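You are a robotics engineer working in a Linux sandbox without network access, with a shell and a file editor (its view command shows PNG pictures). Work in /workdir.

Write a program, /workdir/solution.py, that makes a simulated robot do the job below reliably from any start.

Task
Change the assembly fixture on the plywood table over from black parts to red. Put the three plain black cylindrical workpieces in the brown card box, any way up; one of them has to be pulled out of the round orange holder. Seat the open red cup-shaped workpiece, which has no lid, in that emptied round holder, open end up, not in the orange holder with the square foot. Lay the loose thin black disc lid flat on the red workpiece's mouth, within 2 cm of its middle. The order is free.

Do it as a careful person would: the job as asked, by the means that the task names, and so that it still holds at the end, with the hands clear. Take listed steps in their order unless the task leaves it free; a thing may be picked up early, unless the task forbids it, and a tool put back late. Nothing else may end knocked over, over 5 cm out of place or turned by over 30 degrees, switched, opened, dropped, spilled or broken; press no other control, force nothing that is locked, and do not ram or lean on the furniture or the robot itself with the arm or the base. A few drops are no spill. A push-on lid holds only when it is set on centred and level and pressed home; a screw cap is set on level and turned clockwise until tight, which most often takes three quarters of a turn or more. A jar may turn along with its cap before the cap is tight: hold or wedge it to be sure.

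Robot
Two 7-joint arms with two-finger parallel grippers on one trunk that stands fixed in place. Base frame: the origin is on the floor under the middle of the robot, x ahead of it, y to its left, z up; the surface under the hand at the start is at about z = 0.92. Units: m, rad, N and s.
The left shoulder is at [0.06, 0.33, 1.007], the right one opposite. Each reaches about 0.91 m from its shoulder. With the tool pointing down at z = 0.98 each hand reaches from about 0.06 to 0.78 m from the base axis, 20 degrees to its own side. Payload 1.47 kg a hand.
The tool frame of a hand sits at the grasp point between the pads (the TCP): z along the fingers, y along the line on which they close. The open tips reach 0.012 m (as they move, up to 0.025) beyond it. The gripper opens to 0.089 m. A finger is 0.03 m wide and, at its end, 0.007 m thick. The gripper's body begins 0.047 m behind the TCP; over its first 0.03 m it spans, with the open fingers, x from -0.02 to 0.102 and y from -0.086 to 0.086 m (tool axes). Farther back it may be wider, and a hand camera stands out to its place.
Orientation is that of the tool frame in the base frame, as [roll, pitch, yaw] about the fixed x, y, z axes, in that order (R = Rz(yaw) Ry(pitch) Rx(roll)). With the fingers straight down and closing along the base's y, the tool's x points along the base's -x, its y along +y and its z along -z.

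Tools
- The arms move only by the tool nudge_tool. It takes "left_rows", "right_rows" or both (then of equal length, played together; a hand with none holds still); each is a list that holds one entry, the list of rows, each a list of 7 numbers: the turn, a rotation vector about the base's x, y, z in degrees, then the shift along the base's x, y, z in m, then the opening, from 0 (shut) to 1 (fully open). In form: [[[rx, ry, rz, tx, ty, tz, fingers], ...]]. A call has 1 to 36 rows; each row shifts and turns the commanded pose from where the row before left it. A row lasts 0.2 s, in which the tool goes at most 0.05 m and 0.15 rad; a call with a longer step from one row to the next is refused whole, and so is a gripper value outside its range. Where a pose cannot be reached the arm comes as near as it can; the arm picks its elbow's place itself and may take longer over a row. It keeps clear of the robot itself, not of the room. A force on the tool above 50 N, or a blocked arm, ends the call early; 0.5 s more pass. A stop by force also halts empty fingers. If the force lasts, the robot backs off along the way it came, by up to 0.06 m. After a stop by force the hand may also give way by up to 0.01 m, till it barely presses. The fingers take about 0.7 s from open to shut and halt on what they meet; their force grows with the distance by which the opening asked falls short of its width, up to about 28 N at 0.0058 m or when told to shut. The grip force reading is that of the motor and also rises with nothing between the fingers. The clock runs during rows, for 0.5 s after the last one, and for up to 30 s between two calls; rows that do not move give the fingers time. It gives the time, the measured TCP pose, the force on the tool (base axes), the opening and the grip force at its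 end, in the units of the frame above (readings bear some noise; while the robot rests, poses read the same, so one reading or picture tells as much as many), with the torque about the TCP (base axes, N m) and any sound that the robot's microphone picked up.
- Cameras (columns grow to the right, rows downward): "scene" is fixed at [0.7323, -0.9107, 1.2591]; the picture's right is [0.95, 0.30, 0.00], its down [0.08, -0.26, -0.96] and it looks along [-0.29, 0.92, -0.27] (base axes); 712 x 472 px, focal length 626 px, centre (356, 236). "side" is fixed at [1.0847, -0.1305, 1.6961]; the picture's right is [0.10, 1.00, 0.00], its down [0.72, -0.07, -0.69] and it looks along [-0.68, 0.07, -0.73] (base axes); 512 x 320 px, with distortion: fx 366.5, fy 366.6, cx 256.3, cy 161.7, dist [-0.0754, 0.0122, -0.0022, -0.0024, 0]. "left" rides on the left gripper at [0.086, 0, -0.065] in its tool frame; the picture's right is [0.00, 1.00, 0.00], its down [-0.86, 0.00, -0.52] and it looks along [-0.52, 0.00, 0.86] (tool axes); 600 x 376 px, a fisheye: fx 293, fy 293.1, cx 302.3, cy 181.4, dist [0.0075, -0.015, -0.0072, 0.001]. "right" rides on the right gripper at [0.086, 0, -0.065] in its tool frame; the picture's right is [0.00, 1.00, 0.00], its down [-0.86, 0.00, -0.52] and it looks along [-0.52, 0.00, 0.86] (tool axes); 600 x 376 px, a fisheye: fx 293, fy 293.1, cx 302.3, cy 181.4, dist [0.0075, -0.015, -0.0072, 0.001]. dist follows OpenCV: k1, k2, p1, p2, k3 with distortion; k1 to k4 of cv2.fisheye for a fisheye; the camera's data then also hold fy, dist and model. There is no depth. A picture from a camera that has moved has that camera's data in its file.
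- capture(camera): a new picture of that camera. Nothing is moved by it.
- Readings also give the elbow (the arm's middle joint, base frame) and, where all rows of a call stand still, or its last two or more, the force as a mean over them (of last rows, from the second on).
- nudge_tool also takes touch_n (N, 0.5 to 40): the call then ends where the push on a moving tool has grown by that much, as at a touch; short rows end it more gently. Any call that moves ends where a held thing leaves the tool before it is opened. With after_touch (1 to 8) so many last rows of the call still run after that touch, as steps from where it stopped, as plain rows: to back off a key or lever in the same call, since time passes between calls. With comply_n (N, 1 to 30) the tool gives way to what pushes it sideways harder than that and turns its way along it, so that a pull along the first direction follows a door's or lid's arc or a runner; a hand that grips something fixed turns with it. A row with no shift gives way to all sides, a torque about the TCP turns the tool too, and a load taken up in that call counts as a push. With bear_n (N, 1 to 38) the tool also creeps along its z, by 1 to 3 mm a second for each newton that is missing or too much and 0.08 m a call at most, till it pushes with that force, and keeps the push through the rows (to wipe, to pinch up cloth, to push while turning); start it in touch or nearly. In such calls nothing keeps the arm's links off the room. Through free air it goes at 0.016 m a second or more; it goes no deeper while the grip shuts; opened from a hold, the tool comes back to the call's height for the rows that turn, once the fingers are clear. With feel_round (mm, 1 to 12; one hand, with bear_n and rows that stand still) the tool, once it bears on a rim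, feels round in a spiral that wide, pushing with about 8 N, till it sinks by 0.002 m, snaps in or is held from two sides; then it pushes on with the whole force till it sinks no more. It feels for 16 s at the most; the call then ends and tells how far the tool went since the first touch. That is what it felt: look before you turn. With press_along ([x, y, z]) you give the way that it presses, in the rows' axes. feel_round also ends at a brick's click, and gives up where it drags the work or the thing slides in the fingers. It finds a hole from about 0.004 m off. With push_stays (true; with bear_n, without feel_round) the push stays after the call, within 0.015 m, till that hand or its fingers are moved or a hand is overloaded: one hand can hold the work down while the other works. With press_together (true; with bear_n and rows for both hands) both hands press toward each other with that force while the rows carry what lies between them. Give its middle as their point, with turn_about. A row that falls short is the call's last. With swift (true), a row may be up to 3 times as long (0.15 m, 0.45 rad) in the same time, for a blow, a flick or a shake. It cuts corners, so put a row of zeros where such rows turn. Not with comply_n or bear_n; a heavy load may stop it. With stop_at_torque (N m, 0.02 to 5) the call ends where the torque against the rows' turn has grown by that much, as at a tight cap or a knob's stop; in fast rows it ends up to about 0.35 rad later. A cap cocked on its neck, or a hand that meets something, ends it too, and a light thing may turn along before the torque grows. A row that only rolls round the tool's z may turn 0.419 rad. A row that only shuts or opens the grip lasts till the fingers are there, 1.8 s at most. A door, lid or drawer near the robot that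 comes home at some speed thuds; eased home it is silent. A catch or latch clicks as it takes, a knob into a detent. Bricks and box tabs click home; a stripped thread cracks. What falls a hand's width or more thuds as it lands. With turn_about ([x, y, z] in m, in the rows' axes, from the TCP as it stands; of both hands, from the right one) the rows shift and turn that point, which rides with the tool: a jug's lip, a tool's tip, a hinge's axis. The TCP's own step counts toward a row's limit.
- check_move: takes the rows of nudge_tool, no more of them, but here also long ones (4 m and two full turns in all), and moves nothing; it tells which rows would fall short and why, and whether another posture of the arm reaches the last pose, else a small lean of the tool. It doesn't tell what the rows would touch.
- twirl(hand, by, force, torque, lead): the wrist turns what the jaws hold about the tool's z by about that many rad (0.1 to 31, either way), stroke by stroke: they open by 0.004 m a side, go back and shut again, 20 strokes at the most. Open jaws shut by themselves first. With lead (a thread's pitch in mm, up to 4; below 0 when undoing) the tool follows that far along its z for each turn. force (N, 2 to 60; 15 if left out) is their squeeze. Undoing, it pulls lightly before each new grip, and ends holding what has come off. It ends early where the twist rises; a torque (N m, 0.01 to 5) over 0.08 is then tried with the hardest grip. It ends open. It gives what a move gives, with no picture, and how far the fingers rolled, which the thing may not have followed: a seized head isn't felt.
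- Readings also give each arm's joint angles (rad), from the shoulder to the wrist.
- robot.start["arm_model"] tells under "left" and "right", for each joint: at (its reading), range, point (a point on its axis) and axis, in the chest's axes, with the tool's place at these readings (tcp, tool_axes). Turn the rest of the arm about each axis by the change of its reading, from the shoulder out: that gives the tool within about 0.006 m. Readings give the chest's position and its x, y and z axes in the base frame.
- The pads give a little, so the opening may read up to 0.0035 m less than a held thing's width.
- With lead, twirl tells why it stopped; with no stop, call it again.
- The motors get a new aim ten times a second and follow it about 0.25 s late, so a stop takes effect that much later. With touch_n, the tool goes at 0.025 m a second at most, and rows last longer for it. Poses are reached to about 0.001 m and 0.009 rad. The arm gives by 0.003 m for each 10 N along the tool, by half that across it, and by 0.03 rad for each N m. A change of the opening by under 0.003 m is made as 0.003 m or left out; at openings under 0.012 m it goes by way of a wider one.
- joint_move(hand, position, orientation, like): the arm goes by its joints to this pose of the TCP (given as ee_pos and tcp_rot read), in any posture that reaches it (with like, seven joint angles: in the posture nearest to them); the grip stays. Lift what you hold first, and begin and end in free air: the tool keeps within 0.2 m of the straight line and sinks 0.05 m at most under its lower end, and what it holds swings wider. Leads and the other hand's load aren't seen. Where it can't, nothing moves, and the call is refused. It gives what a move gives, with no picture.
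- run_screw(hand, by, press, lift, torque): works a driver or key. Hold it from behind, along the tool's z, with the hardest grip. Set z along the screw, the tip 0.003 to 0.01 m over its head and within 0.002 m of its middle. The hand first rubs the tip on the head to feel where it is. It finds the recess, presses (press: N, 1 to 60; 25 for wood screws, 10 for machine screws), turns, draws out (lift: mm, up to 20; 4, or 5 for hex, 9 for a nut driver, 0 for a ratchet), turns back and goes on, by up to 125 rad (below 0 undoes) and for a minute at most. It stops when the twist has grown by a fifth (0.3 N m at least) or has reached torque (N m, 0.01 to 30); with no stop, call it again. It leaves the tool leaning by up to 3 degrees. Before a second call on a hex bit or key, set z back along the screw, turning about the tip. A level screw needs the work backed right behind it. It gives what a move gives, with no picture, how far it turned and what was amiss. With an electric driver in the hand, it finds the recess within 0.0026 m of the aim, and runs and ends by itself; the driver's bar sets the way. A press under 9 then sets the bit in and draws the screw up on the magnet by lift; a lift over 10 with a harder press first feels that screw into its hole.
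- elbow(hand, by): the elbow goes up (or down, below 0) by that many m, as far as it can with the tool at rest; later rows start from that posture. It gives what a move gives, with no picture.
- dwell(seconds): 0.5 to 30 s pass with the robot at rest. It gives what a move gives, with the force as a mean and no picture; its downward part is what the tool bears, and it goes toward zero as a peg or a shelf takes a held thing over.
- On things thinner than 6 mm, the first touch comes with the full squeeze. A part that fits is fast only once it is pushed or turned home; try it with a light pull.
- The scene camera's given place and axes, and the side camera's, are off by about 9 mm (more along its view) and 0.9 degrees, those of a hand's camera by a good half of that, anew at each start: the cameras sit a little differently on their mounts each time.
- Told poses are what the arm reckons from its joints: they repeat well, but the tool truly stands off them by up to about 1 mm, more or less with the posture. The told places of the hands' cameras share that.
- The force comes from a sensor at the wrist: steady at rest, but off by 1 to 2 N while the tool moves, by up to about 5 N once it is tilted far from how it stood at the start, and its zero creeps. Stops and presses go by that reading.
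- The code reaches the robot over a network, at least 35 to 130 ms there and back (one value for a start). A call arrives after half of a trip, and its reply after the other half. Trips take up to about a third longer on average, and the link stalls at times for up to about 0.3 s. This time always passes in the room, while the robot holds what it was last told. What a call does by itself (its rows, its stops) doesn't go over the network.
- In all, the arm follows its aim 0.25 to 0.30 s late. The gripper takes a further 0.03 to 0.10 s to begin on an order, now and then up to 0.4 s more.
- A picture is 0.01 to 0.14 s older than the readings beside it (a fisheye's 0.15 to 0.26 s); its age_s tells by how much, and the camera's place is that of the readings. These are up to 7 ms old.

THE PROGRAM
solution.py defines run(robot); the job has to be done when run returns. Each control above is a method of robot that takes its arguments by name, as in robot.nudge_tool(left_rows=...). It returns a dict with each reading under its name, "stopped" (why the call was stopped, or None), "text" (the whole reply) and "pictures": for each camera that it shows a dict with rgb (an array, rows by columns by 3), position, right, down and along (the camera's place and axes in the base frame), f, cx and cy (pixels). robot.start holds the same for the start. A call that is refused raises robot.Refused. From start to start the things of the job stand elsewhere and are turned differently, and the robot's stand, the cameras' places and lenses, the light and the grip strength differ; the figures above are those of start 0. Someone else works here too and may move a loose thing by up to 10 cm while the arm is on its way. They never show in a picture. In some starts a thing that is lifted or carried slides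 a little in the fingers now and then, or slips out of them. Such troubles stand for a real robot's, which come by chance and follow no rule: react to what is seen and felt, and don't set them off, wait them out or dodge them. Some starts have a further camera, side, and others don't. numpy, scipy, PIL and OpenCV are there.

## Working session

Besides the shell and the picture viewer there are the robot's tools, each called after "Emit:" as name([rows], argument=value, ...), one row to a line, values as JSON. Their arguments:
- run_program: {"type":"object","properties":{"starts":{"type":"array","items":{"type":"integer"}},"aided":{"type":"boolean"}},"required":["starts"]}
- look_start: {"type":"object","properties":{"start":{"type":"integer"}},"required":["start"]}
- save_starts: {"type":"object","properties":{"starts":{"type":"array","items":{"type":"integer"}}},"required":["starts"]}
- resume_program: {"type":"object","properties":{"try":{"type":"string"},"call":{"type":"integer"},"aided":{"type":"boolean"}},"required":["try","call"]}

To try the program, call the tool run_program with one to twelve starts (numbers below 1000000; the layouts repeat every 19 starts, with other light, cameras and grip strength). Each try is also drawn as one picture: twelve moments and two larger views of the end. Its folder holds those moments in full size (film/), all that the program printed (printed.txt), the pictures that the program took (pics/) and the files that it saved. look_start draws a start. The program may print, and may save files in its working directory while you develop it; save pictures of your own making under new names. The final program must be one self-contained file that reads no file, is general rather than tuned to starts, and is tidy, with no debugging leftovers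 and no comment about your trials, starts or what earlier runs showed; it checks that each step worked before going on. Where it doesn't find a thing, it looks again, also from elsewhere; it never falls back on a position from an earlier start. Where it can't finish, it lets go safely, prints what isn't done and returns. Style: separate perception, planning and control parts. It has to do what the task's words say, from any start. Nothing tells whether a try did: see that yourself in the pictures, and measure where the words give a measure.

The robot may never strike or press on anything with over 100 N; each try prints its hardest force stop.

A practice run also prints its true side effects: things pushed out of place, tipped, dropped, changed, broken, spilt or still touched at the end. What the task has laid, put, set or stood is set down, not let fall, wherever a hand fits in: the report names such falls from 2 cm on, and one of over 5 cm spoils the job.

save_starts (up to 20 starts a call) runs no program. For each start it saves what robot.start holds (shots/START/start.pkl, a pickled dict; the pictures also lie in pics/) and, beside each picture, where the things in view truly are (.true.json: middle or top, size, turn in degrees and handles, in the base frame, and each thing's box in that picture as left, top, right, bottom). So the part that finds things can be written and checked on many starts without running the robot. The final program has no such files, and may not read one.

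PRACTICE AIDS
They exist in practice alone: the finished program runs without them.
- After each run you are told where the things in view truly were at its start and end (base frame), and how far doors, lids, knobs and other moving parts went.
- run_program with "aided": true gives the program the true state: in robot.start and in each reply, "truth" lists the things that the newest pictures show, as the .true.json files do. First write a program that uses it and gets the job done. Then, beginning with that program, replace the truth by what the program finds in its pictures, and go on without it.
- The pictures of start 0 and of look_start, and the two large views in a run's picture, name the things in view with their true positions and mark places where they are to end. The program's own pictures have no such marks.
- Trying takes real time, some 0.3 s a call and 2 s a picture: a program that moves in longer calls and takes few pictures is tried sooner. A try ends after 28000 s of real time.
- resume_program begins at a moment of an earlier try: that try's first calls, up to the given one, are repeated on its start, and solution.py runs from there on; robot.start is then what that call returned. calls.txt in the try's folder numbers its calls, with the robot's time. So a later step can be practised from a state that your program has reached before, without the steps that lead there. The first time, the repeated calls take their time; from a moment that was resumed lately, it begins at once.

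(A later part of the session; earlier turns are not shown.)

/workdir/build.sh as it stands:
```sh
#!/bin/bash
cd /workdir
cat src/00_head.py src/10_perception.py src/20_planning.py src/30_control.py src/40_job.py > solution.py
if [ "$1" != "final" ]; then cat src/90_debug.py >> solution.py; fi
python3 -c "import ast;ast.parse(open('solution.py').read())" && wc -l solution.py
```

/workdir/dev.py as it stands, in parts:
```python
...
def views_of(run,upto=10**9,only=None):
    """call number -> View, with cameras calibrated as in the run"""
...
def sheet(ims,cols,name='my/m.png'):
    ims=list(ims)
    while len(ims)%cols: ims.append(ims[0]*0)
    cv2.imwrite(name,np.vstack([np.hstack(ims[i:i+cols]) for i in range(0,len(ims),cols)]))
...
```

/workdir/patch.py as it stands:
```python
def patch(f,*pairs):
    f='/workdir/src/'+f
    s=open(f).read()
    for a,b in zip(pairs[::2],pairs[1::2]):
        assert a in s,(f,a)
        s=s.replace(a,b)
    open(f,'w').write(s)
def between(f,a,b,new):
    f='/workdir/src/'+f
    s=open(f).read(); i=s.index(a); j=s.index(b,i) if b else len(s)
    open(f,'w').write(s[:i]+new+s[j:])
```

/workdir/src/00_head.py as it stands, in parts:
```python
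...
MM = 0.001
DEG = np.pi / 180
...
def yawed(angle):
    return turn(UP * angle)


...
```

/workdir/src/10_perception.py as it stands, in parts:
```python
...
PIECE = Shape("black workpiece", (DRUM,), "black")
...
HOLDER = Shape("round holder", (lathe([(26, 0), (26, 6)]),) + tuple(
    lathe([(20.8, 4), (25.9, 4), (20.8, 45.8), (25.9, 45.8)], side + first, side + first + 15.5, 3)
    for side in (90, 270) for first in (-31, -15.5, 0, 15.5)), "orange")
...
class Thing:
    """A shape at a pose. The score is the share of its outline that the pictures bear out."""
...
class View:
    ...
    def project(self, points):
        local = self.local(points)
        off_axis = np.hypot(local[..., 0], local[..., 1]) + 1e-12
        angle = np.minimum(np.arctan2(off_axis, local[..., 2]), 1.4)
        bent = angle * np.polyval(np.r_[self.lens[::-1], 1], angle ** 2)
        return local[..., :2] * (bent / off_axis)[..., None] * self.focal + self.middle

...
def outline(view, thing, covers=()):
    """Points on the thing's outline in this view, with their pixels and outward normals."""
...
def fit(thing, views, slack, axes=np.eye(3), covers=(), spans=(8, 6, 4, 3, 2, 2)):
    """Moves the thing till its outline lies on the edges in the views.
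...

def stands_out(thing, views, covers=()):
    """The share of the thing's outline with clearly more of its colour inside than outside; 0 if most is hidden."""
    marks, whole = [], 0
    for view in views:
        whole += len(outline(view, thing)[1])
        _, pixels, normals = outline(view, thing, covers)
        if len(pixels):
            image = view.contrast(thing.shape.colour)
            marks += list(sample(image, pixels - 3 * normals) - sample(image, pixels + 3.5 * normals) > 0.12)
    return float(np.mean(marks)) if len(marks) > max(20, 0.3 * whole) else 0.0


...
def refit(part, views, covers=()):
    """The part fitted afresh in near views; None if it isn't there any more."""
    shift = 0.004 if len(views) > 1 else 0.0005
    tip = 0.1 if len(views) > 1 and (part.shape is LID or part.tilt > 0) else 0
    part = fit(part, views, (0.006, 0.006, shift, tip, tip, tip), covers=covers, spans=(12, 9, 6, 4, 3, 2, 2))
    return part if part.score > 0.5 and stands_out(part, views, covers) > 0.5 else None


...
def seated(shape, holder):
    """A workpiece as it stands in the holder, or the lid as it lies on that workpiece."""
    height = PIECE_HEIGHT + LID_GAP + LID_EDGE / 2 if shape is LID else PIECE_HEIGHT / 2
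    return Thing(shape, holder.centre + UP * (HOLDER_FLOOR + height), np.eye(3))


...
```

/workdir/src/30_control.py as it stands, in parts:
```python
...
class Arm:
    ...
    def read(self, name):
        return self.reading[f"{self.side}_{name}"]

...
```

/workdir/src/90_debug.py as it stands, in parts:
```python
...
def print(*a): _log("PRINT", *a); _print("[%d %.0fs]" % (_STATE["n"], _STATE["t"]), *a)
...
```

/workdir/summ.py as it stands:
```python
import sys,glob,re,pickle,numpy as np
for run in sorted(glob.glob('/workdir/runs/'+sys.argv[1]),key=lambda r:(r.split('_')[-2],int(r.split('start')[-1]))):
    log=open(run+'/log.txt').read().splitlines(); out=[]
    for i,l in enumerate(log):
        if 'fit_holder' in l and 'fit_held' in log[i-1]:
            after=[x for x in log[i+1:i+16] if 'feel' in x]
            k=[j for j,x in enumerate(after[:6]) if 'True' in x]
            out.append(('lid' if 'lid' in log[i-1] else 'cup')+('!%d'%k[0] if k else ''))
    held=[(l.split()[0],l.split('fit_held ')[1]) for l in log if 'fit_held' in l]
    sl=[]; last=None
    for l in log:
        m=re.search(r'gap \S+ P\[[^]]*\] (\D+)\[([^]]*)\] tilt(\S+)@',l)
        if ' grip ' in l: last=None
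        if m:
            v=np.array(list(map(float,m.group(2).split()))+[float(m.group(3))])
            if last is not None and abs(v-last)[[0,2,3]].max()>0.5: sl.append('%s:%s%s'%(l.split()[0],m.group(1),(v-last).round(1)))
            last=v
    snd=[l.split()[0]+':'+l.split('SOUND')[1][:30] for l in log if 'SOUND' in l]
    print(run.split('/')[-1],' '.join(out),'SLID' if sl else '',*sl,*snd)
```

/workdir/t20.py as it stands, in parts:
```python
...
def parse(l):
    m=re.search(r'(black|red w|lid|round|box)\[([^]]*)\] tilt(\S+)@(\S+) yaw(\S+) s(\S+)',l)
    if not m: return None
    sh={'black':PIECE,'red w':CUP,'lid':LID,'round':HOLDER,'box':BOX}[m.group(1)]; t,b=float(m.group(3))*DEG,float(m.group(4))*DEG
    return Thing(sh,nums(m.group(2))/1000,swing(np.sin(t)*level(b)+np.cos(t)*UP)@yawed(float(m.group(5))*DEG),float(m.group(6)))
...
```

View /workdir/runs/017_start27/film.png

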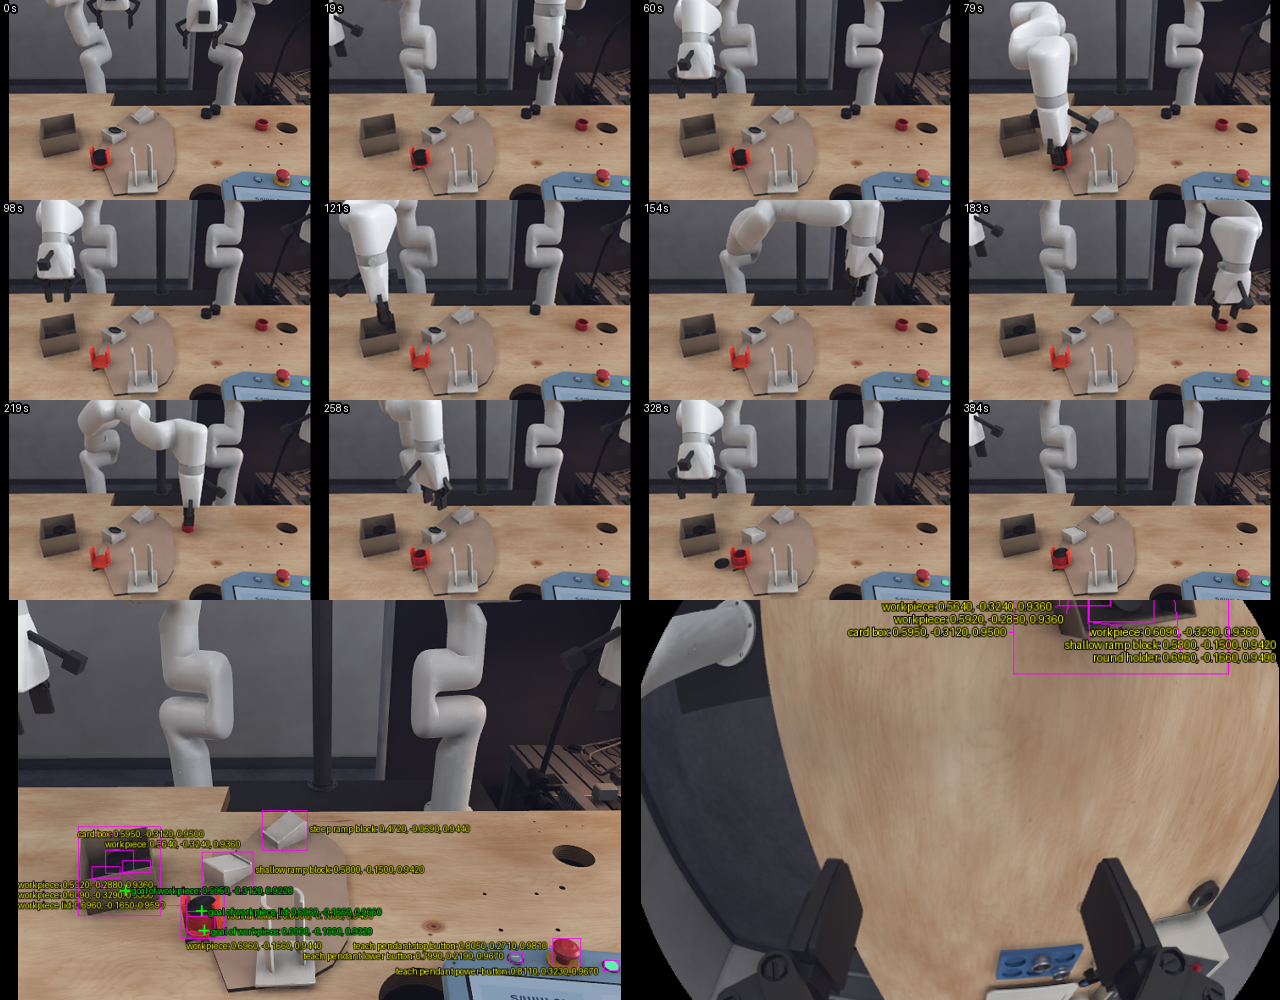

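```bash
cd /workdir && sed -n 1,24p runs/017_start28/log.txt | cut -c1-260; cat dev.py | head -70; ls runs/017_start28/pics | sed -n 28,44p; python3 summ.py '017*' | tail -20
```

```text
 31  43.6 find_holder round[ 694.7 -166.5  924.9] tilt0.0@0 yaw-2.7 s0.98
 31  43.6 find_box box[ 594.4 -310.9  950. ] tilt0.0@0 yaw21.1 s0.90
 31  43.6 find_parts [red w[655.1 196.2 932.2] tilt0.0@0 yaw0.0 s0.98, lid[ 580.5 -144.9  954. ] tilt17.5@138 yaw1.1 s0.96, black[421.5 195.6 932.1] tilt0.0@0 yaw0.0 s0.96, black[447.3 160.  932.3] tilt0.0@0 yaw0.0 s0.95, black[ 695.9 -166.5  941. ] tilt0.0@0 
 33  57.7 fit_box box[ 594.7 -311.4  950. ] tilt0.0@0 yaw21.0 s0.98
 33  57.7 box_content []
 37  64.2 holder_content [black]
 37  64.2 fit_holder round[ 694.6 -167.1  924.3] tilt0.0@0 yaw-2.8 s0.92
 39  70.0 r feel [ 0.1  0.4 -0.3] -> False F [0.  0.2 0.1] T [-30.   0.   0.] gap 54.0 P[ 694.7 -166.7 1011.8] 
 40  70.0 refit None
 40  70.0 PRINT Setback: the black workpiece is not where it was.
 72 111.3 find_holder round[ 693.7 -167.5  927.6] tilt0.0@0 yaw-3.9 s0.95
 72 111.3 find_box box[ 594.1 -311.1  950. ] tilt0.0@0 yaw20.9 s0.93
 72 111.3 find_parts [red w[655.6 196.2 931.2] tilt0.0@0 yaw0.0 s0.99, lid[ 580.5 -145.7  954.9] tilt18.6@140 yaw1.2 s0.97, black[421.7 195.9 932.4] tilt0.0@0 yaw0.0 s0.94, black[447.5 160.1 932.6] tilt0.0@0 yaw0.0 s0.91]
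 74 123.1 fit_box box[ 594.9 -311.3  950. ] tilt0.0@0 yaw21.0 s0.98
 74 123.1 box_content []
 78 129.6 holder_content [black]
 78 129.6 fit_holder round[ 694.6 -166.2  926. ] tilt0.0@0 yaw-2.4 s0.88
 80 135.5 r feel [ 0.4 -0.3 -0.2] -> False F [ 0.  -0.1  0.2] T [ 10. -20.  10.] gap 54.0 P[ 695.  -166.5 1013.7] 
 81 135.5 refit black[ 694.8 -167.   944.5] tilt0.0@0 yaw0.0 s1.00
 82 138.5 r feel [ 0.7 -0.2  0. ] -> False F [ 0.  -0.2  0.3] T [ 20. -10.   0.] gap 54.0 P[ 695.3 -166.4  967.9] 
 82 138.5 r settle [ 0.7 -0.2  0. ] -> None F [ 0.  -0.2  0.3] T [ 20. -10.   0.] gap 54.0 P[ 695.3 -166.4  967.9] 
 85 140.3 fit_held black[ 0.3  0.  23.5] tilt179.7@-70 yaw87.6 s0.00
 85 140.3 r grip  -> None F [-0.1  0.   0.5] T [-10. -20.  10.] gap 39.6 P[ 695.2 -166.5  968. ] black[ 0.3  0.  23.5] tilt179.7@-70 yaw87.6 s0.00
 86 142.7 choose_box_slot [[  6. -20. -27.], 0.000]
import json,glob,cv2,numpy as np,time,os
src=''.join(open(f).read() for f in ['src/00_head.py','src/10_perception.py','src/20_planning.py','src/30_control.py','src/40_job.py'])
exec(compile(src,'core','exec'))
np.set_printoptions(precision=2,suppress=True,linewidth=200)
def load(path):
    d=json.load(open(path.replace('.png','.json'))); d['rgb']=cv2.imread(path)[:,:,::-1].copy(); return d
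CAM=np.array([[0,1,0],[-0.856,0,-0.517],[-0.517,0,0.856]]).T; CAM=turn(rotvec(CAM))
def mkview(path,mount,gap=0.089):
    d=load(path); Rc=np.array([d['right'],d['down'],d['along']]).T; Rt=Rc@CAM.T
    p=np.array(d['position'])-Rt@np.array([0.086,0,-0.065]); return View(d,mount,[x@Rt.T+p for x in finger_solids(gap)])
def truth(s):
    seen={}
    for f in glob.glob(f'shots/{s%19}/pics/*.true.json'):
        for t in json.load(open(f))['things']: seen[(t['name'],tuple(t.get('centre',t.get('top'))))]=t
    return seen
def draw(v,things,scale=1,crop=None):
    im=cv2.resize(v.rgb[...,::-1].astype(np.uint8),None,fx=scale,fy=scale,interpolation=cv2.INTER_CUBIC)
    cs,_=cv2.findContours(cv2.resize(v.clear,None,fx=scale,fy=scale).astype(np.uint8),cv2.RETR_LIST,cv2.CHAIN_APPROX_NONE); cv2.drawContours(im,cs,-1,(255,128,0),1)
    for t in things:
        for p in outline(v,t)[1]:
            q=((p+0.5)*scale).astype(int)
            im[q[1],q[0]]=(0,255,0)
    if crop: im=im[crop[1]*scale:crop[3]*scale,crop[0]*scale:crop[2]*scale]
    return im
import pickle
def views_of(run,upto=10**9,only=None):
    """call number -> View, with cameras calibrated as in the run"""
    rec=pickle.load(open(run+'/rec.pkl','rb')); cams={s:Camera() for s in SHOULDER}; files={s:sorted(glob.glob(f'{run}/pics/*_{s}.png'))[1:] for s in SHOULDER}
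    cache=run+'/cams.pkl'; cached=os.path.exists(cache)
    if cached:
        for s,(o,w) in pickle.load(open(cache,'rb')).items(): cams[s].offset,cams[s].wood,cams[s].calibrated=o,w,True
    count={s:0 for s in SHOULDER}; out={}; last=rec[0][2]; own={s:[] for s in SHOULDER}
    for n,(name,k,r) in enumerate(rec):
        if n>upto: break
        if name!='capture': last=r if 'left_ee_pos' in r else last; continue
        s=k['camera']; f=files[s][count[s]]; count[s]+=1
        if only is not None and n not in only and (cached or count[s]>NSURVEY): continue
        d=dict(r['pictures'][s]); d['rgb']=cv2.imread(f)[:,:,::-1].copy()
        P=Pose(np.array(last[s+'_ee_pos']),Rotation.from_euler('xyz',last[s+'_tcp_rot']).as_matrix())
        v=View(d,cams[s],[P.to_base(x) for x in finger_solids(last[s+'_finger_gap'])]); v.tool=P; v.file=f; v.side=s; out[n]=v
        if not cached and count[s]<=NSURVEY:
            own[s].append(v)
            if count[s]==NSURVEY: calibrate(own[s])
    if not cached: pickle.dump({s:(c.offset,c.wood) for s,c in cams.items()},open(cache,'wb'))
    return out
NSURVEY=len(survey_poses('left',0))
def maps(v,keys=('black','table','red')):
    return (np.dstack([v.likeness[k] for k in keys])*255).astype(np.uint8)
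def sheet(ims,cols,name='my/m.png'):
    ims=list(ims)
    while len(ims)%cols: ims.append(ims[0]*0)
    cv2.imwrite(name,np.vstack([np.hstack(ims[i:i+cols]) for i in range(0,len(ims),cols)]))
def label(im,t): cv2.putText(im,str(t),(3,14),0,0.5,(0,255,255),1); return im
028_right.png
030_right.json
030_right.png
033_right.json
033_right.png
035_right.json
035_right.png
037_right.json
037_right.png
040_right.json
040_right.png
042_right.json
042_right.png
045_right.json
045_right.png
049_right.json
049_right.png
017_start23 cup lid 
017_start24 cup!4 cup lid 
017_start25 cup lid 
017_start26 cup lid 
017_start27 cup lid SLID 230:lid[ 1.7  0.5 -2.5 -3.6]
017_start28 cup lid 
017_start29 cup lid 
017_start30 cup!4 cup lid 
```

```bash
cd /workdir && cat > t40.py <<'EOF'
exec(open('dev.py').read())
run='runs/017_start28'
V=views_of(run,upto=82,only={35,37,40,76,78,81})
ims=[]
for n,h in ((40,Thing(HOLDER,np.array([694.6,-167.1,924.3])*MM,yawed(-2.8*DEG))),(81,Thing(HOLDER,np.array([694.6,-166.2,926.])*MM,yawed(-2.4*DEG)))):
    v=V[n]; p=seated(PIECE,h)
    q=fit(p,[v],(0.006,0.006,0.0005,0,0,0),covers=[h],spans=(12,9,6,4,3,2,2))
    print(n,q.centre*1000,q.score,stands_out(q,[v],[h]),len(outline(v,q)[1]),len(outline(v,q,[h])[1]))
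    im=cv2.resize(v.rgb[...,::-1].astype(np.uint8),None,fx=3,fy=3,interpolation=cv2.INTER_CUBIC)
    for pix in outline(v,q,[h])[1]:
        cv2.circle(im,tuple(((pix+0.5)*3).astype(int).tolist()),1,(0,255,0),-1)
    c=(v.project(q.centre)*3).astype(int)
    ims.append(im[c[1]-300:c[1]+300,c[0]-300:c[0]+300])
sheet(ims,2)
EOF
python3 t40.py
```

```text
40 [ 694.98 -168.43  942.93] 1.0 0.0 130 39
81 [ 694.8  -166.96  944.47] 1.0 1.0 131 40
```

View /workdir/my/m.png

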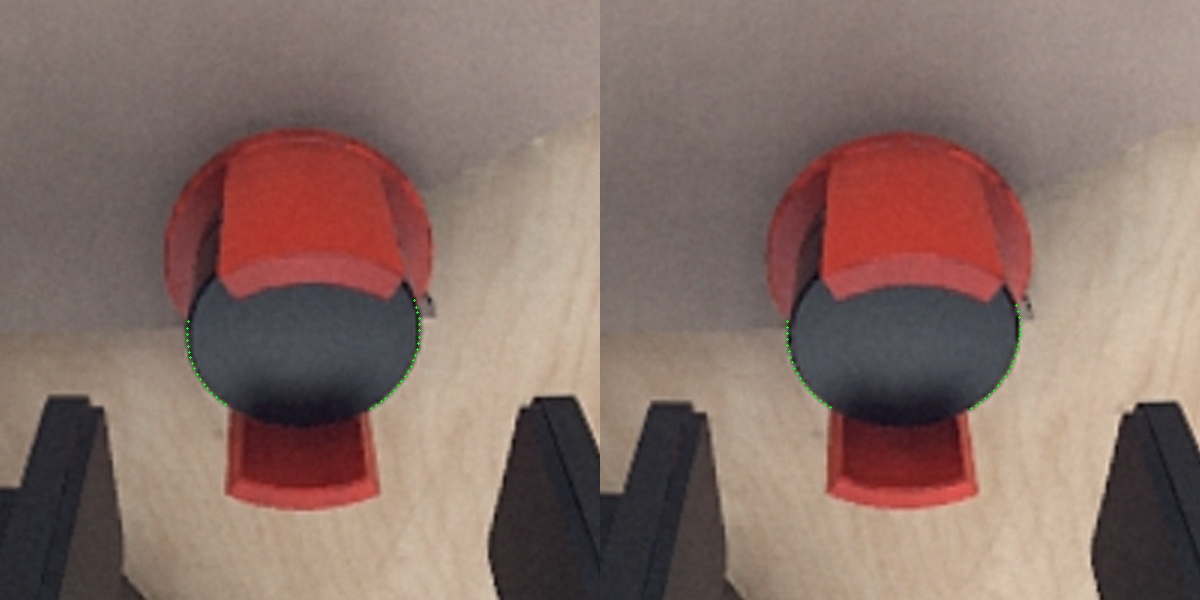

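```bash
cd /workdir && cat > p.py <<'EOF'
exec(open('patch.py').read())
f='src/10_perception.py'
patch(f,'''def stands_out(thing, views, covers=()):
    """The share of the thing's outline with clearly more of its colour inside than outside; 0 if most is hidden."""''','''def stands_out(thing, views, covers=(), least=0.3):
    """The share of the thing's outline with clearly more of its colour inside than outside.

    It is 0 unless the covers leave the least share of the outline free.
    """''')
patch(f,'max(20, 0.3 * whole)','max(10, least * whole)')
patch(f,'stands_out(part, views, covers) > 0.5 else None','stands_out(part, views, covers, least=0.1) > 0.5 else None')
EOF
python3 p.py && grep -n "least" src/10_perception.py; cat src/92_drop.py; grep -c . runs/017_start28/log.txt; grep -h "refit" runs/017*/log.txt | awk '{print $NF}' | sort | uniq -c
```

```text
# ---- practice only: let parts fall on the way, to try the recovery
import os as _os
_rng = np.random.default_rng(int.from_bytes(_os.urandom(4), "little"))
_left = {PIECE: int(_rng.integers(1, 4)), CUP: 1, LID: 1}
_carry = Job.carry
def _dropping(self, arm, pose):
    shape = arm.held.shape
    goal = self.scene.box.centre if shape is PIECE else self.scene.holder.centre
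    if arm.side == "right" and apart(pose.position, goal) < 0.08 and apart(pose.position, arm.aim.position) > 0.06:
        _left[shape] -= 1
        if _left[shape] == 0:
            z = carry_height(self.scene.table, arm.pose.position, pose.position)
            arm.rise(z)
            path = arm.path(leaned_into_reach(arm.side, pose.raised_to(z)), 0.04)
            k = int(len(path) * _rng.uniform(0.45, 1.0)) + 1
            rows = []
            for i, p in enumerate(path[:k + 1]):
                rows.append([*(rotvec(p.frame @ arm.aim.frame.T) / DEG).tolist(), *(p.position - arm.aim.position).tolist(), 0.0 if i < k - 2 else 0.55])
                arm.aim = p
            arm.command(arm.robot.nudge_tool, right_rows=[rows]); arm.follow(1.0)
            arm.opening = 0.05; arm.held = None
            raise Mishap("dropped %s at %s" % (shape.name, arm.pose.position[:2] * 1000))
    _carry(self, arm, pose)
Job.carry = _dropping
ROUNDS = 9
178
      5 None
      1 s0.68
      1 s0.72
      1 s0.75
      2 s0.76
      1 s0.77
      1 s0.78
      1 s0.79
      1 s0.81
      4 s0.83
      1 s0.84
      5 s0.85
      2 s0.86
      3 s0.87
      5 s0.88
      8 s0.89
      3 s0.90
      4 s0.91
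      8 s0.92
      7 s0.93
      8 s0.94
      7 s0.95
      5 s0.96
      5 s0.97
      8 s0.98
      7 s0.99
      9 s1.00Traceback (most recent call last):
  File "/workdir/p.py", line 3, in <module>
    patch(f,'''def stands_out(thing, views, covers=()):
    ~~~~~^^^^^^^^^^^^^^^^^^^^^^^^^^^^^^^^^^^^^^^^^^^^^^
        """The share of the thing's outline with clearly more of its colour inside than outside; 0 if most is hidden."""''','''def stands_out(thing, views, covers=(), least=0.3):
        ^^^^^^^^^^^^^^^^^^^^^^^^^^^^^^^^^^^^^^^^^^^^^^^^^^^^^^^^^^^^^^^^^^^^^^^^^^^^^^^^^^^^^^^^^^^^^^^^^^^^^^^^^^^^^^^^^^^^^^^^^^^^^^^^^^^^^^^^^^^^^^^^^^^^^^^^^^^^^^^^^^^^^^^^^^
    ...<2 lines>...
        It is 0 unless the covers leave the least share of the outline free.
        ^^^^^^^^^^^^^^^^^^^^^^^^^^^^^^^^^^^^^^^^^^^^^^^^^^^^^^^^^^^^^^^^^^^^
        """''')
        ^^^^^^^
  File "<string>", line 3, in patch
FileNotFoundError: [Errno 2] No such file or directory: '/workdir/src/src/10_perception.py'
```

```bash
cd /workdir && sed -i "s#f='src/10_perception.py'#f='10_perception.py'#" p.py && python3 p.py && grep -n "least" src/10_perception.py; for s in 24 26 29; do grep -h "find_parts\|PRINT" runs/017_start$s/log.txt | cut -c1-330; echo; done
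```

```text
250:        camera.offset = least_squares(misses, camera.offset, loss="cauchy", f_scale=scale, x_scale=spread).x
346:def blobs(views, colour, low, high, heights, inner, outer, least):
362:        tops = (rating > least) & (rating == cv2.dilate(rating, np.ones((7, 7))))
383:def sightings(views, table, colour, heights, inner, outer, least, margin=RADIUS):
385:    places = [place for place in blobs(views, colour, *WORK_AREA, heights, inner, outer, least) if table.holds(place)]
467:def stands_out(thing, views, covers=(), least=0.3):
470:    It is 0 unless the covers leave the least share of the outline free.
479:    return float(np.mean(marks)) if len(marks) > max(10, least * whole) else 0.0
558:    return part if part.score > 0.5 and stands_out(part, views, covers, least=0.1) > 0.5 else None
 31  45.7 find_parts [red w[721.7 312.2 932.6] tilt0.0@0 yaw0.0 s0.96, lid[ 581.7 -145.9  954.6] tilt15.3@132 yaw1.0 s0.84, black[425.5 195.8 931.6] tilt0.0@0 yaw0.0 s0.91, black[451.2 160.5 932. ] tilt0.0@0 yaw0.0 s0.88]
110 180.5 PRINT Setback: the red workpiece is not where it was.
141 221.9 find_parts [red w[714.5 261.9 933.9] tilt5.2@23 yaw-0.1 s0.97, lid[ 581.6 -145.4  954.1] tilt19.1@140 yaw1.2 s0.94]
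256 399.0 PRINT Done.

 31  47.1 find_parts [red w[724.  225.3 932.8] tilt0.0@0 yaw0.0 s0.97, lid[ 581.1 -144.6  955. ] tilt18.2@138 yaw1.2 s0.96, black[421.5 195.6 931.6] tilt0.0@0 yaw0.0 s0.95, black[447.3 160.3 932. ] tilt0.0@0 yaw0.0 s0.93, black[ 697.  -166.7  941.1] tilt0.0@0 yaw0.0 s0.62]
111 188.6 PRINT Setback: the red workpiece is not where it was.
142 231.9 find_parts [red w[717.7 314.9 932.9] tilt3.2@9 yaw-0.0 s0.97, lid[ 581.  -144.3  954.6] tilt18.0@139 yaw0.9 s0.96]
240 397.2 PRINT Done.

 31  46.0 find_parts [lid[ 582.1 -145.4  954.3] tilt19.2@139 yaw1.3 s0.95, red w[679.7 303.3 932. ] tilt0.0@0 yaw0.0 s0.93, black[422.1 197.5 932.2] tilt0.0@0 yaw0.0 s0.96, black[447.7 162.2 932.5] tilt0.0@0 yaw0.0 s0.92]
 63 112.9 PRINT Setback: the black workpiece is not where it was.
 96 159.3 find_parts [red w[679.8 303.4 931.4] tilt0.0@0 yaw0.0 s0.98, black[447.8 161.9 932.1] tilt0.0@0 yaw0.0 s0.94, black[482.6 251.3 931.6] tilt0.0@0 yaw0.0 s0.94, lid[ 581.9 -145.   954.8] tilt16.9@135 yaw1.1 s0.91]
267 430.1 PRINT Done.
```

```bash
cd /workdir && ./build.sh && cat src/92_drop.py >> solution.py && python3 -c "import ast;ast.parse(open('solution.py').read())"
```

```text
1573 solution.py
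```

Emit:
run_program(starts=[3,5,6,7,8,9])

```text
start 3: the program ran to its end; ended at 550 s after 356 calls; force stops 0; side effects: none; picture: runs/018_start3/film.png
truly, at the start (base frame, m): workpiece middle [0.423, 0.196, 0.933], turned 0.0 degrees; card box top [0.595, -0.312, 0.922], turned 21.0 degrees; workpiece middle [0.449, 0.16, 0.933], turned 50.0 degrees; workpiece middle [0.695, -0.168, 0.944], turned 0.0 degrees; workpiece middle [0.721, 0.273, 0.932], turned 146.0 degrees; round holder top [0.695, -0.168, 0.932], turned 0.0 degrees; workpiece lid middle [0.582, -0.146, 0.953], turned 140.0 degrees; steep ramp block middle [0.472, -0.069, 0.944], turned -52.0 degrees; shallow ramp block middle [0.581, -0.15, 0.942], turned 140.0 degrees; card box middle [0.595, -0.312, 0.95], turned 21.0 degrees; fixture board middle [0.619, -0.076, 0.923], turned 0.0 degrees
truly, at the end (base frame, m): workpiece middle [0.592, -0.288, 0.936], turned -4.0 degrees; card box top [0.595, -0.312, 0.922], turned 21.0 degrees; workpiece middle [0.564, -0.324, 0.936], turned 60.0 degrees; workpiece middle [0.609, -0.328, 0.936], turned 28.0 degrees; workpiece middle [0.697, -0.164, 0.944], turned 76.0 degrees; round holder top [0.697, -0.163, 0.932], turned -2.0 degrees; workpiece lid middle [0.697, -0.163, 0.959], turned -124.0 degrees; card box middle [0.595, -0.312, 0.95], turned 21.0 degrees; shallow ramp block middle [0.582, -0.151, 0.942], turned 141.0 degrees; teach pendant raise button middle [0.815, 0.363, 0.967], slid to -0.0 (shut 0.0, open 0.003); teach pendant power button middle [0.811, 0.323, 0.967], slid to -0.0 (shut 0.0, open 0.003); teach pendant stop button middle [0.805, 0.271, 0.981], slid to 0.0 (shut 0.0, open 0.008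); round holder middle [0.697, -0.163, 0.949], turned 2.0 degrees; teach pendant lower button middle [0.799, 0.219, 0.967], slid to -0.0 (shut 0.0, open 0.003)
truly, parts that move: teach pendant raise button slides from 0 (shut) to 3 (open) mm: -0 at the start, -0 to -0 on the way, -0 at the end; teach pendant power button slides from 0 (shut) to 3 (open) mm: -0 at the start, -0 to -0 on the way, -0 at the end; teach pendant stop button slides from 0 (shut) to 8 (open) mm: 0 at the start, 0 to 0 on the way, 0 at the end; teach pendant lower button slides from 0 (shut) to 3 (open) mm: -0 at the start, -0 to -0 on the way, -0 at the end
[97 156s] Setback: dropped black workpiece at [ 527.7 -175.9].
[198 315s] Setback: dropped red workpiece at [ 694.4 -213. ].
[282 442s] Setback: dropped lid at [ 693.8 -211.2].
[356 550s] Done.

start 5: the program ran to its end; ended at 714 s after 444 calls; force stops 0; side effects: none; picture: runs/018_start5/film.png
truly, at the start (base frame, m): workpiece middle [0.423, 0.196, 0.933], turned 0.0 degrees; card box top [0.595, -0.312, 0.922], turned 21.0 degrees; workpiece middle [0.449, 0.16, 0.933], turned 50.0 degrees; workpiece middle [0.695, -0.168, 0.944], turned 0.0 degrees; workpiece middle [0.719, 0.311, 0.932], turned 11.0 degrees; round holder top [0.695, -0.168, 0.932], turned 0.0 degrees; workpiece lid middle [0.582, -0.146, 0.953], turned 140.0 degrees; steep ramp block middle [0.472, -0.069, 0.944], turned -52.0 degrees; fixture board middle [0.619, -0.076, 0.923], turned 0.0 degrees; shallow ramp block middle [0.581, -0.15, 0.942], turned 140.0 degrees; card box middle [0.595, -0.312, 0.95], turned 21.0 degrees
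truly, at the end (base frame, m): workpiece middle [0.591, -0.288, 0.936], turned -4.0 degrees; card box top [0.595, -0.312, 0.922], turned 21.0 degrees; workpiece middle [0.564, -0.324, 0.936], turned 143.0 degrees; workpiece middle [0.608, -0.329, 0.936], turned 23.0 degrees; workpiece middle [0.696, -0.167, 0.944], turned 22.0 degrees; round holder top [0.696, -0.167, 0.932], turned -1.0 degrees; workpiece lid middle [0.696, -0.167, 0.959], turned -51.0 degrees; card box middle [0.595, -0.312, 0.95], turned 21.0 degrees; shallow ramp block middle [0.582, -0.156, 0.942], turned 135.0 degrees; teach pendant raise button middle [0.815, 0.363, 0.967], slid to -0.0 (shut 0.0, open 0.003); teach pendant power button middle [0.811, 0.323, 0.967], slid to -0.0 (shut 0.0, open 0.003); teach pendant stop button middle [0.805, 0.271, 0.981], slid to 0.0 (shut 0.0, open 0.008); round holder middle [0.696, -0.167, 0.949], turned 3.0 degrees; teach pendant lower button middle [0.799, 0.219, 0.967], slid to -0.0 (shut 0.0, open 0.003); steep ramp block middle [0.471, -0.068, 0.944], turned -51.0 degrees
truly, parts that move: teach pendant raise button slides from 0 (shut) to 3 (open) mm: -0 at the start, -0 to -0 on the way, -0 at the end; teach pendant power button slides from 0 (shut) to 3 (open) mm: -0 at the start, -0 to -0 on the way, -0 at the end; teach pendant stop button slides from 0 (shut) to 8 (open) mm: 0 at the start, 0 to 0 on the way, 0 at the end; teach pendant lower button slides from 0 (shut) to 3 (open) mm: -0 at the start, -0 to -0 on the way, -0 at the end
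[93 156s] Setback: dropped black workpiece at [ 528.7 -175.8].
[184 304s] Setback: the red workpiece is not where it was.
[233 390s] Setback: the red workpiece is not where it was.
[286 473s] Setback: dropped red workpiece at [ 693.3 -213. ].
[371 599s] Setback: dropped lid at [ 645.9 -184.3].
[444 714s] Done.

start 6: the program ran to its end; ended at 633 s after 402 calls; force stops 0; side effects: none; picture: runs/018_start6/film.png
truly, at the start (base frame, m): workpiece middle [0.423, 0.196, 0.933], turned 0.0 degrees; card box top [0.595, -0.312, 0.922], turned 21.0 degrees; workpiece middle [0.449, 0.16, 0.933], turned 50.0 degrees; workpiece middle [0.695, -0.168, 0.944], turned 0.0 degrees; workpiece middle [0.542, 0.2, 0.932], turned 35.0 degrees; round holder top [0.695, -0.168, 0.932], turned 0.0 degrees; workpiece lid middle [0.582, -0.146, 0.953], turned 140.0 degrees; steep ramp block middle [0.472, -0.069, 0.944], turned -52.0 degrees; shallow ramp block middle [0.581, -0.15, 0.942], turned 140.0 degrees; fixture board middle [0.619, -0.076, 0.923], turned 0.0 degrees; card box middle [0.595, -0.312, 0.95], turned 21.0 degrees
truly, at the end (base frame, m): workpiece middle [0.591, -0.288, 0.936], turned -4.0 degrees; card box top [0.595, -0.312, 0.922], turned 21.0 degrees; workpiece middle [0.564, -0.323, 0.936], turned 50.0 degrees; workpiece middle [0.609, -0.329, 0.936], turned 23.0 degrees; workpiece middle [0.696, -0.166, 0.944], turned 44.0 degrees; round holder top [0.695, -0.166, 0.932], turned 2.0 degrees; workpiece lid middle [0.696, -0.166, 0.959], turned 139.0 degrees; card box middle [0.595, -0.312, 0.95], turned 21.0 degrees; shallow ramp block middle [0.58, -0.15, 0.942], turned 140.0 degrees; teach pendant raise button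 middle [0.815, 0.363, 0.967], slid to -0.0 (shut 0.0, open 0.003); teach pendant power button middle [0.811, 0.323, 0.967], slid to -0.0 (shut 0.0, open 0.003); teach pendant stop button middle [0.805, 0.271, 0.981], slid to 0.0 (shut 0.0, open 0.008); round holder middle [0.695, -0.166, 0.949], turned 6.0 degrees; teach pendant lower button middle [0.799, 0.219, 0.967], slid to -0.0 (shut 0.0, open 0.003); steep ramp block middle [0.472, -0.069, 0.944], turned -52.0 degrees
truly, parts that move: teach pendant stop button slides from 0 (shut) to 8 (open) mm: 0 at the start, 0 to 0 on the way, 0 at the end; teach pendant lower button slides from 0 (shut) to 3 (open) mm: -0 at the start, -0 to -0 on the way, -0 at the end; teach pendant power button slides from 0 (shut) to 3 (open) mm: -0 at the start, -0 to -0 on the way, -0 at the end; teach pendant raise button slides from 0 (shut) to 3 (open) mm: -0 at the start, -0 to -0 on the way, -0 at the end
[49 86s] Setback: dropped black workpiece at [ 627.2 -295.3].
[195 318s] Setback: dropped red workpiece at [ 658.3 -146.7].
[282 443s] Setback: dropped lid at [ 652.7 -187.3].
[326 515s] Setback: the fingers met something on their way down.
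[402 632s] Done.

start 7: the program ran to its end; ended at 902 s after 564 calls; force stops 0; side effects: pot black was dropped, not set down; workpiece was let fall 7 cm into its place; picture: runs/018_start7/film.png
truly, at the start (base frame, m): workpiece middle [0.423, 0.196, 0.933], turned 0.0 degrees; card box top [0.595, -0.312, 0.922], turned 21.0 degrees; workpiece middle [0.449, 0.16, 0.933], turned 50.0 degrees; workpiece middle [0.695, -0.168, 0.944], turned 0.0 degrees; workpiece middle [0.726, 0.224, 0.932], turned 95.0 degrees; round holder top [0.695, -0.168, 0.932], turned 0.0 degrees; workpiece lid middle [0.582, -0.146, 0.953], turned 140.0 degrees; steep ramp block middle [0.472, -0.069, 0.944], turned -52.0 degrees; fixture board middle [0.619, -0.076, 0.923], turned 0.0 degrees; shallow ramp block middle [0.581, -0.15, 0.942], turned 140.0 degrees; card box middle [0.595, -0.312, 0.95], turned 21.0 degrees
truly, at the end (base frame, m): workpiece middle [0.591, -0.289, 0.936], turned 8.0 degrees; card box top [0.596, -0.313, 0.922], turned 21.0 degrees; workpiece middle [0.545, -0.261, 0.939], turned 24.0 degrees; workpiece middle [0.609, -0.33, 0.936], turned 24.0 degrees; workpiece middle [0.696, -0.166, 0.944], turned 23.0 degrees; round holder top [0.696, -0.167, 0.932], turned -2.0 degrees; workpiece lid middle [0.696, -0.166, 0.959], turned -111.0 degrees; card box middle [0.596, -0.313, 0.95], turned 21.0 degrees; shallow ramp block middle [0.58, -0.15, 0.942], turned 140.0 degrees; teach pendant raise button middle [0.815, 0.363, 0.967], slid to -0.0 (shut 0.0, open 0.003); teach pendant power button middle [0.811, 0.323, 0.967], slid to -0.0 (shut 0.0, open 0.003); teach pendant stop button middle [0.805, 0.271, 0.981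], slid to 0.0 (shut 0.0, open 0.008); round holder middle [0.696, -0.167, 0.949], turned 2.0 degrees; teach pendant lower button middle [0.799, 0.219, 0.967], slid to -0.0 (shut 0.0, open 0.003); steep ramp block middle [0.472, -0.069, 0.944], turned -52.0 degrees
truly, parts that move: teach pendant raise button slides from 0 (shut) to 3 (open) mm: -0 at the start, -0 to -0 on the way, -0 at the end; teach pendant power button slides from 0 (shut) to 3 (open) mm: -0 at the start, -0 to -0 on the way, -0 at the end; teach pendant stop button slides from 0 (shut) to 8 (open) mm: 0 at the start, 0 to 0 on the way, 0 at the end; teach pendant lower button slides from 0 (shut) to 3 (open) mm: -0 at the start, -0 to -0 on the way, -0 at the end
[72 120s] Setback: dropped black workpiece at [ 591.6 -292.8].
[117 195s] Setback: the black workpiece is not where it was.
[242 396s] Setback: dropped red workpiece at [ 693.9 -214. ].
[327 521s] Setback: dropped lid at [ 673.2 -202.1].
[371 591s] Setback: the fingers met something on their way down.
[564 902s] Not done: the three black workpieces do not all show in the box.

start 8: the program ran to its end; ended at 718 s after 468 calls; force stops 0; side effects: none; picture: runs/018_start8/film.png
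truly, at the start (base frame, m): workpiece middle [0.423, 0.196, 0.933], turned 0.0 degrees; card box top [0.595, -0.312, 0.922], turned 21.0 degrees; workpiece middle [0.449, 0.16, 0.933], turned 50.0 degrees; workpiece middle [0.695, -0.168, 0.944], turned 0.0 degrees; workpiece middle [0.524, 0.331, 0.932], turned -70.0 degrees; round holder top [0.695, -0.168, 0.932], turned 0.0 degrees; workpiece lid middle [0.582, -0.146, 0.953], turned 140.0 degrees; steep ramp block middle [0.472, -0.069, 0.944], turned -52.0 degrees; shallow ramp block middle [0.581, -0.15, 0.942], turned 140.0 degrees; card box middle [0.595, -0.312, 0.95], turned 21.0 degrees; fixture board middle [0.619, -0.076, 0.923], turned 0.0 degrees; round holder middle [0.695, -0.168, 0.949], turned 4.0 degrees
truly, at the end (base frame, m): workpiece middle [0.565, -0.325, 0.936], turned 3.0 degrees; card box top [0.595, -0.312, 0.922], turned 21.0 degrees; workpiece middle [0.591, -0.289, 0.936], turned 47.0 degrees; workpiece middle [0.609, -0.329, 0.936], turned 175.0 degrees; workpiece middle [0.695, -0.167, 0.944], turned -131.0 degrees; round holder top [0.695, -0.168, 0.932], turned 1.0 degrees; workpiece lid middle [0.695, -0.167, 0.959], turned -48.0 degrees; card box middle [0.595, -0.312, 0.95], turned 21.0 degrees; shallow ramp block middle [0.579, -0.15, 0.942], turned 139.0 degrees; teach pendant raise button middle [0.815, 0.363, 0.967], slid to -0.0 (shut 0.0, open 0.003); teach pendant power button middle [0.811, 0.323, 0.967], slid to -0.0 (shut 0.0, open 0.003); teach pendant stop button middle [0.805, 0.271, 0.981], slid to 0.0 (shut 0.0, open 0.008); round holder middle [0.695, -0.168, 0.949], turned 5.0 degrees; teach pendant lower button middle [0.799, 0.219, 0.967], slid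 to -0.0 (shut 0.0, open 0.003); steep ramp block middle [0.472, -0.069, 0.944], turned -52.0 degrees
truly, parts that move: teach pendant stop button slides from 0 (shut) to 8 (open) mm: 0 at the start, 0 to 0 on the way, 0 at the end; teach pendant lower button slides from 0 (shut) to 3 (open) mm: -0 at the start, -0 to -0 on the way, -0 at the end; teach pendant power button slides from 0 (shut) to 3 (open) mm: -0 at the start, -0 to -0 on the way, -0 at the end; teach pendant raise button slides from 0 (shut) to 3 (open) mm: -0 at the start, -0 to -0 on the way, -0 at the end
[47 81s] Setback: dropped black workpiece at [ 608.5 -328.9].
[185 292s] Setback: the red workpiece is not where it was.
[262 409s] Setback: dropped red workpiece at [ 693.9 -212.6].
[349 532s] Setback: dropped lid at [ 659.  -192.2].
[394 601s] Setback: the fingers met something on their way down.
[468 718s] Done.

start 9: the program ran to its end; ended at 625 s after 401 calls; force stops 0; side effects: none; picture: runs/018_start9/film.png
truly, at the start (base frame, m): workpiece middle [0.423, 0.196, 0.933], turned 0.0 degrees; card box top [0.595, -0.312, 0.922], turned 21.0 degrees; workpiece middle [0.449, 0.16, 0.933], turned 50.0 degrees; workpiece middle [0.695, -0.168, 0.944], turned 0.0 degrees; workpiece middle [0.656, 0.196, 0.932], turned -33.0 degrees; round holder top [0.695, -0.168, 0.932], turned 0.0 degrees; workpiece lid middle [0.582, -0.146, 0.953], turned 140.0 degrees; steep ramp block middle [0.472, -0.069, 0.944], turned -52.0 degrees; shallow ramp block middle [0.581, -0.15, 0.942], turned 140.0 degrees; card box middle [0.595, -0.312, 0.95], turned 21.0 degrees; fixture board middle [0.619, -0.076, 0.923], turned 0.0 degrees
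truly, at the end (base frame, m): workpiece middle [0.595, -0.286, 0.936], turned -4.0 degrees; card box top [0.595, -0.312, 0.922], turned 21.0 degrees; workpiece middle [0.565, -0.324, 0.936], turned 52.0 degrees; workpiece middle [0.61, -0.329, 0.936], turned 24.0 degrees; workpiece middle [0.695, -0.167, 0.944], turned -30.0 degrees; round holder top [0.695, -0.168, 0.932], turned 1.0 degrees; workpiece lid middle [0.695, -0.167, 0.96], turned 130.0 degrees; card box middle [0.595, -0.312, 0.95], turned 21.0 degrees; shallow ramp block middle [0.581, -0.15, 0.942], turned 140.0 degrees; teach pendant raise button middle [0.815, 0.363, 0.967], slid to -0.0 (shut 0.0, open 0.003); teach pendant power button middle [0.811, 0.323, 0.967], slid to -0.0 (shut 0.0, open 0.003); teach pendant stop button middle [0.805, 0.271, 0.981], slid to 0.0 (shut 0.0, open 0.008); round holder middle [0.695, -0.168, 0.949], turned 5.0 degrees; teach pendant lower button middle [0.799, 0.219, 0.967], slid to -0.0 (shut 0.0, open 0.003); steep ramp block middle [0.472, -0.069, 0.944], turned -52.0 degrees
truly, parts that move: teach pendant raise button slides from 0 (shut) to 3 (open) mm: -0 at the start, -0 to -0 on the way, -0 at the end; teach pendant power button slides from 0 (shut) to 3 (open) mm: -0 at the start, -0 to -0 on the way, -0 at the end; teach pendant stop button slides from 0 (shut) to 8 (open) mm: 0 at the start, 0 to 0 on the way, 0 at the end; teach pendant lower button slides from 0 (shut) to 3 (open) mm: -0 at the start, -0 to -0 on the way, -0 at the end
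[89 150s] Setback: the black workpiece is not where it was.
[142 234s] Setback: dropped black workpiece at [ 552.6 -176.2].
[242 391s] Setback: dropped red workpiece at [ 655.4 -145.5].
[327 514s] Setback: dropped lid at [ 680.7 -205.1].
[401 625s] Done.
```

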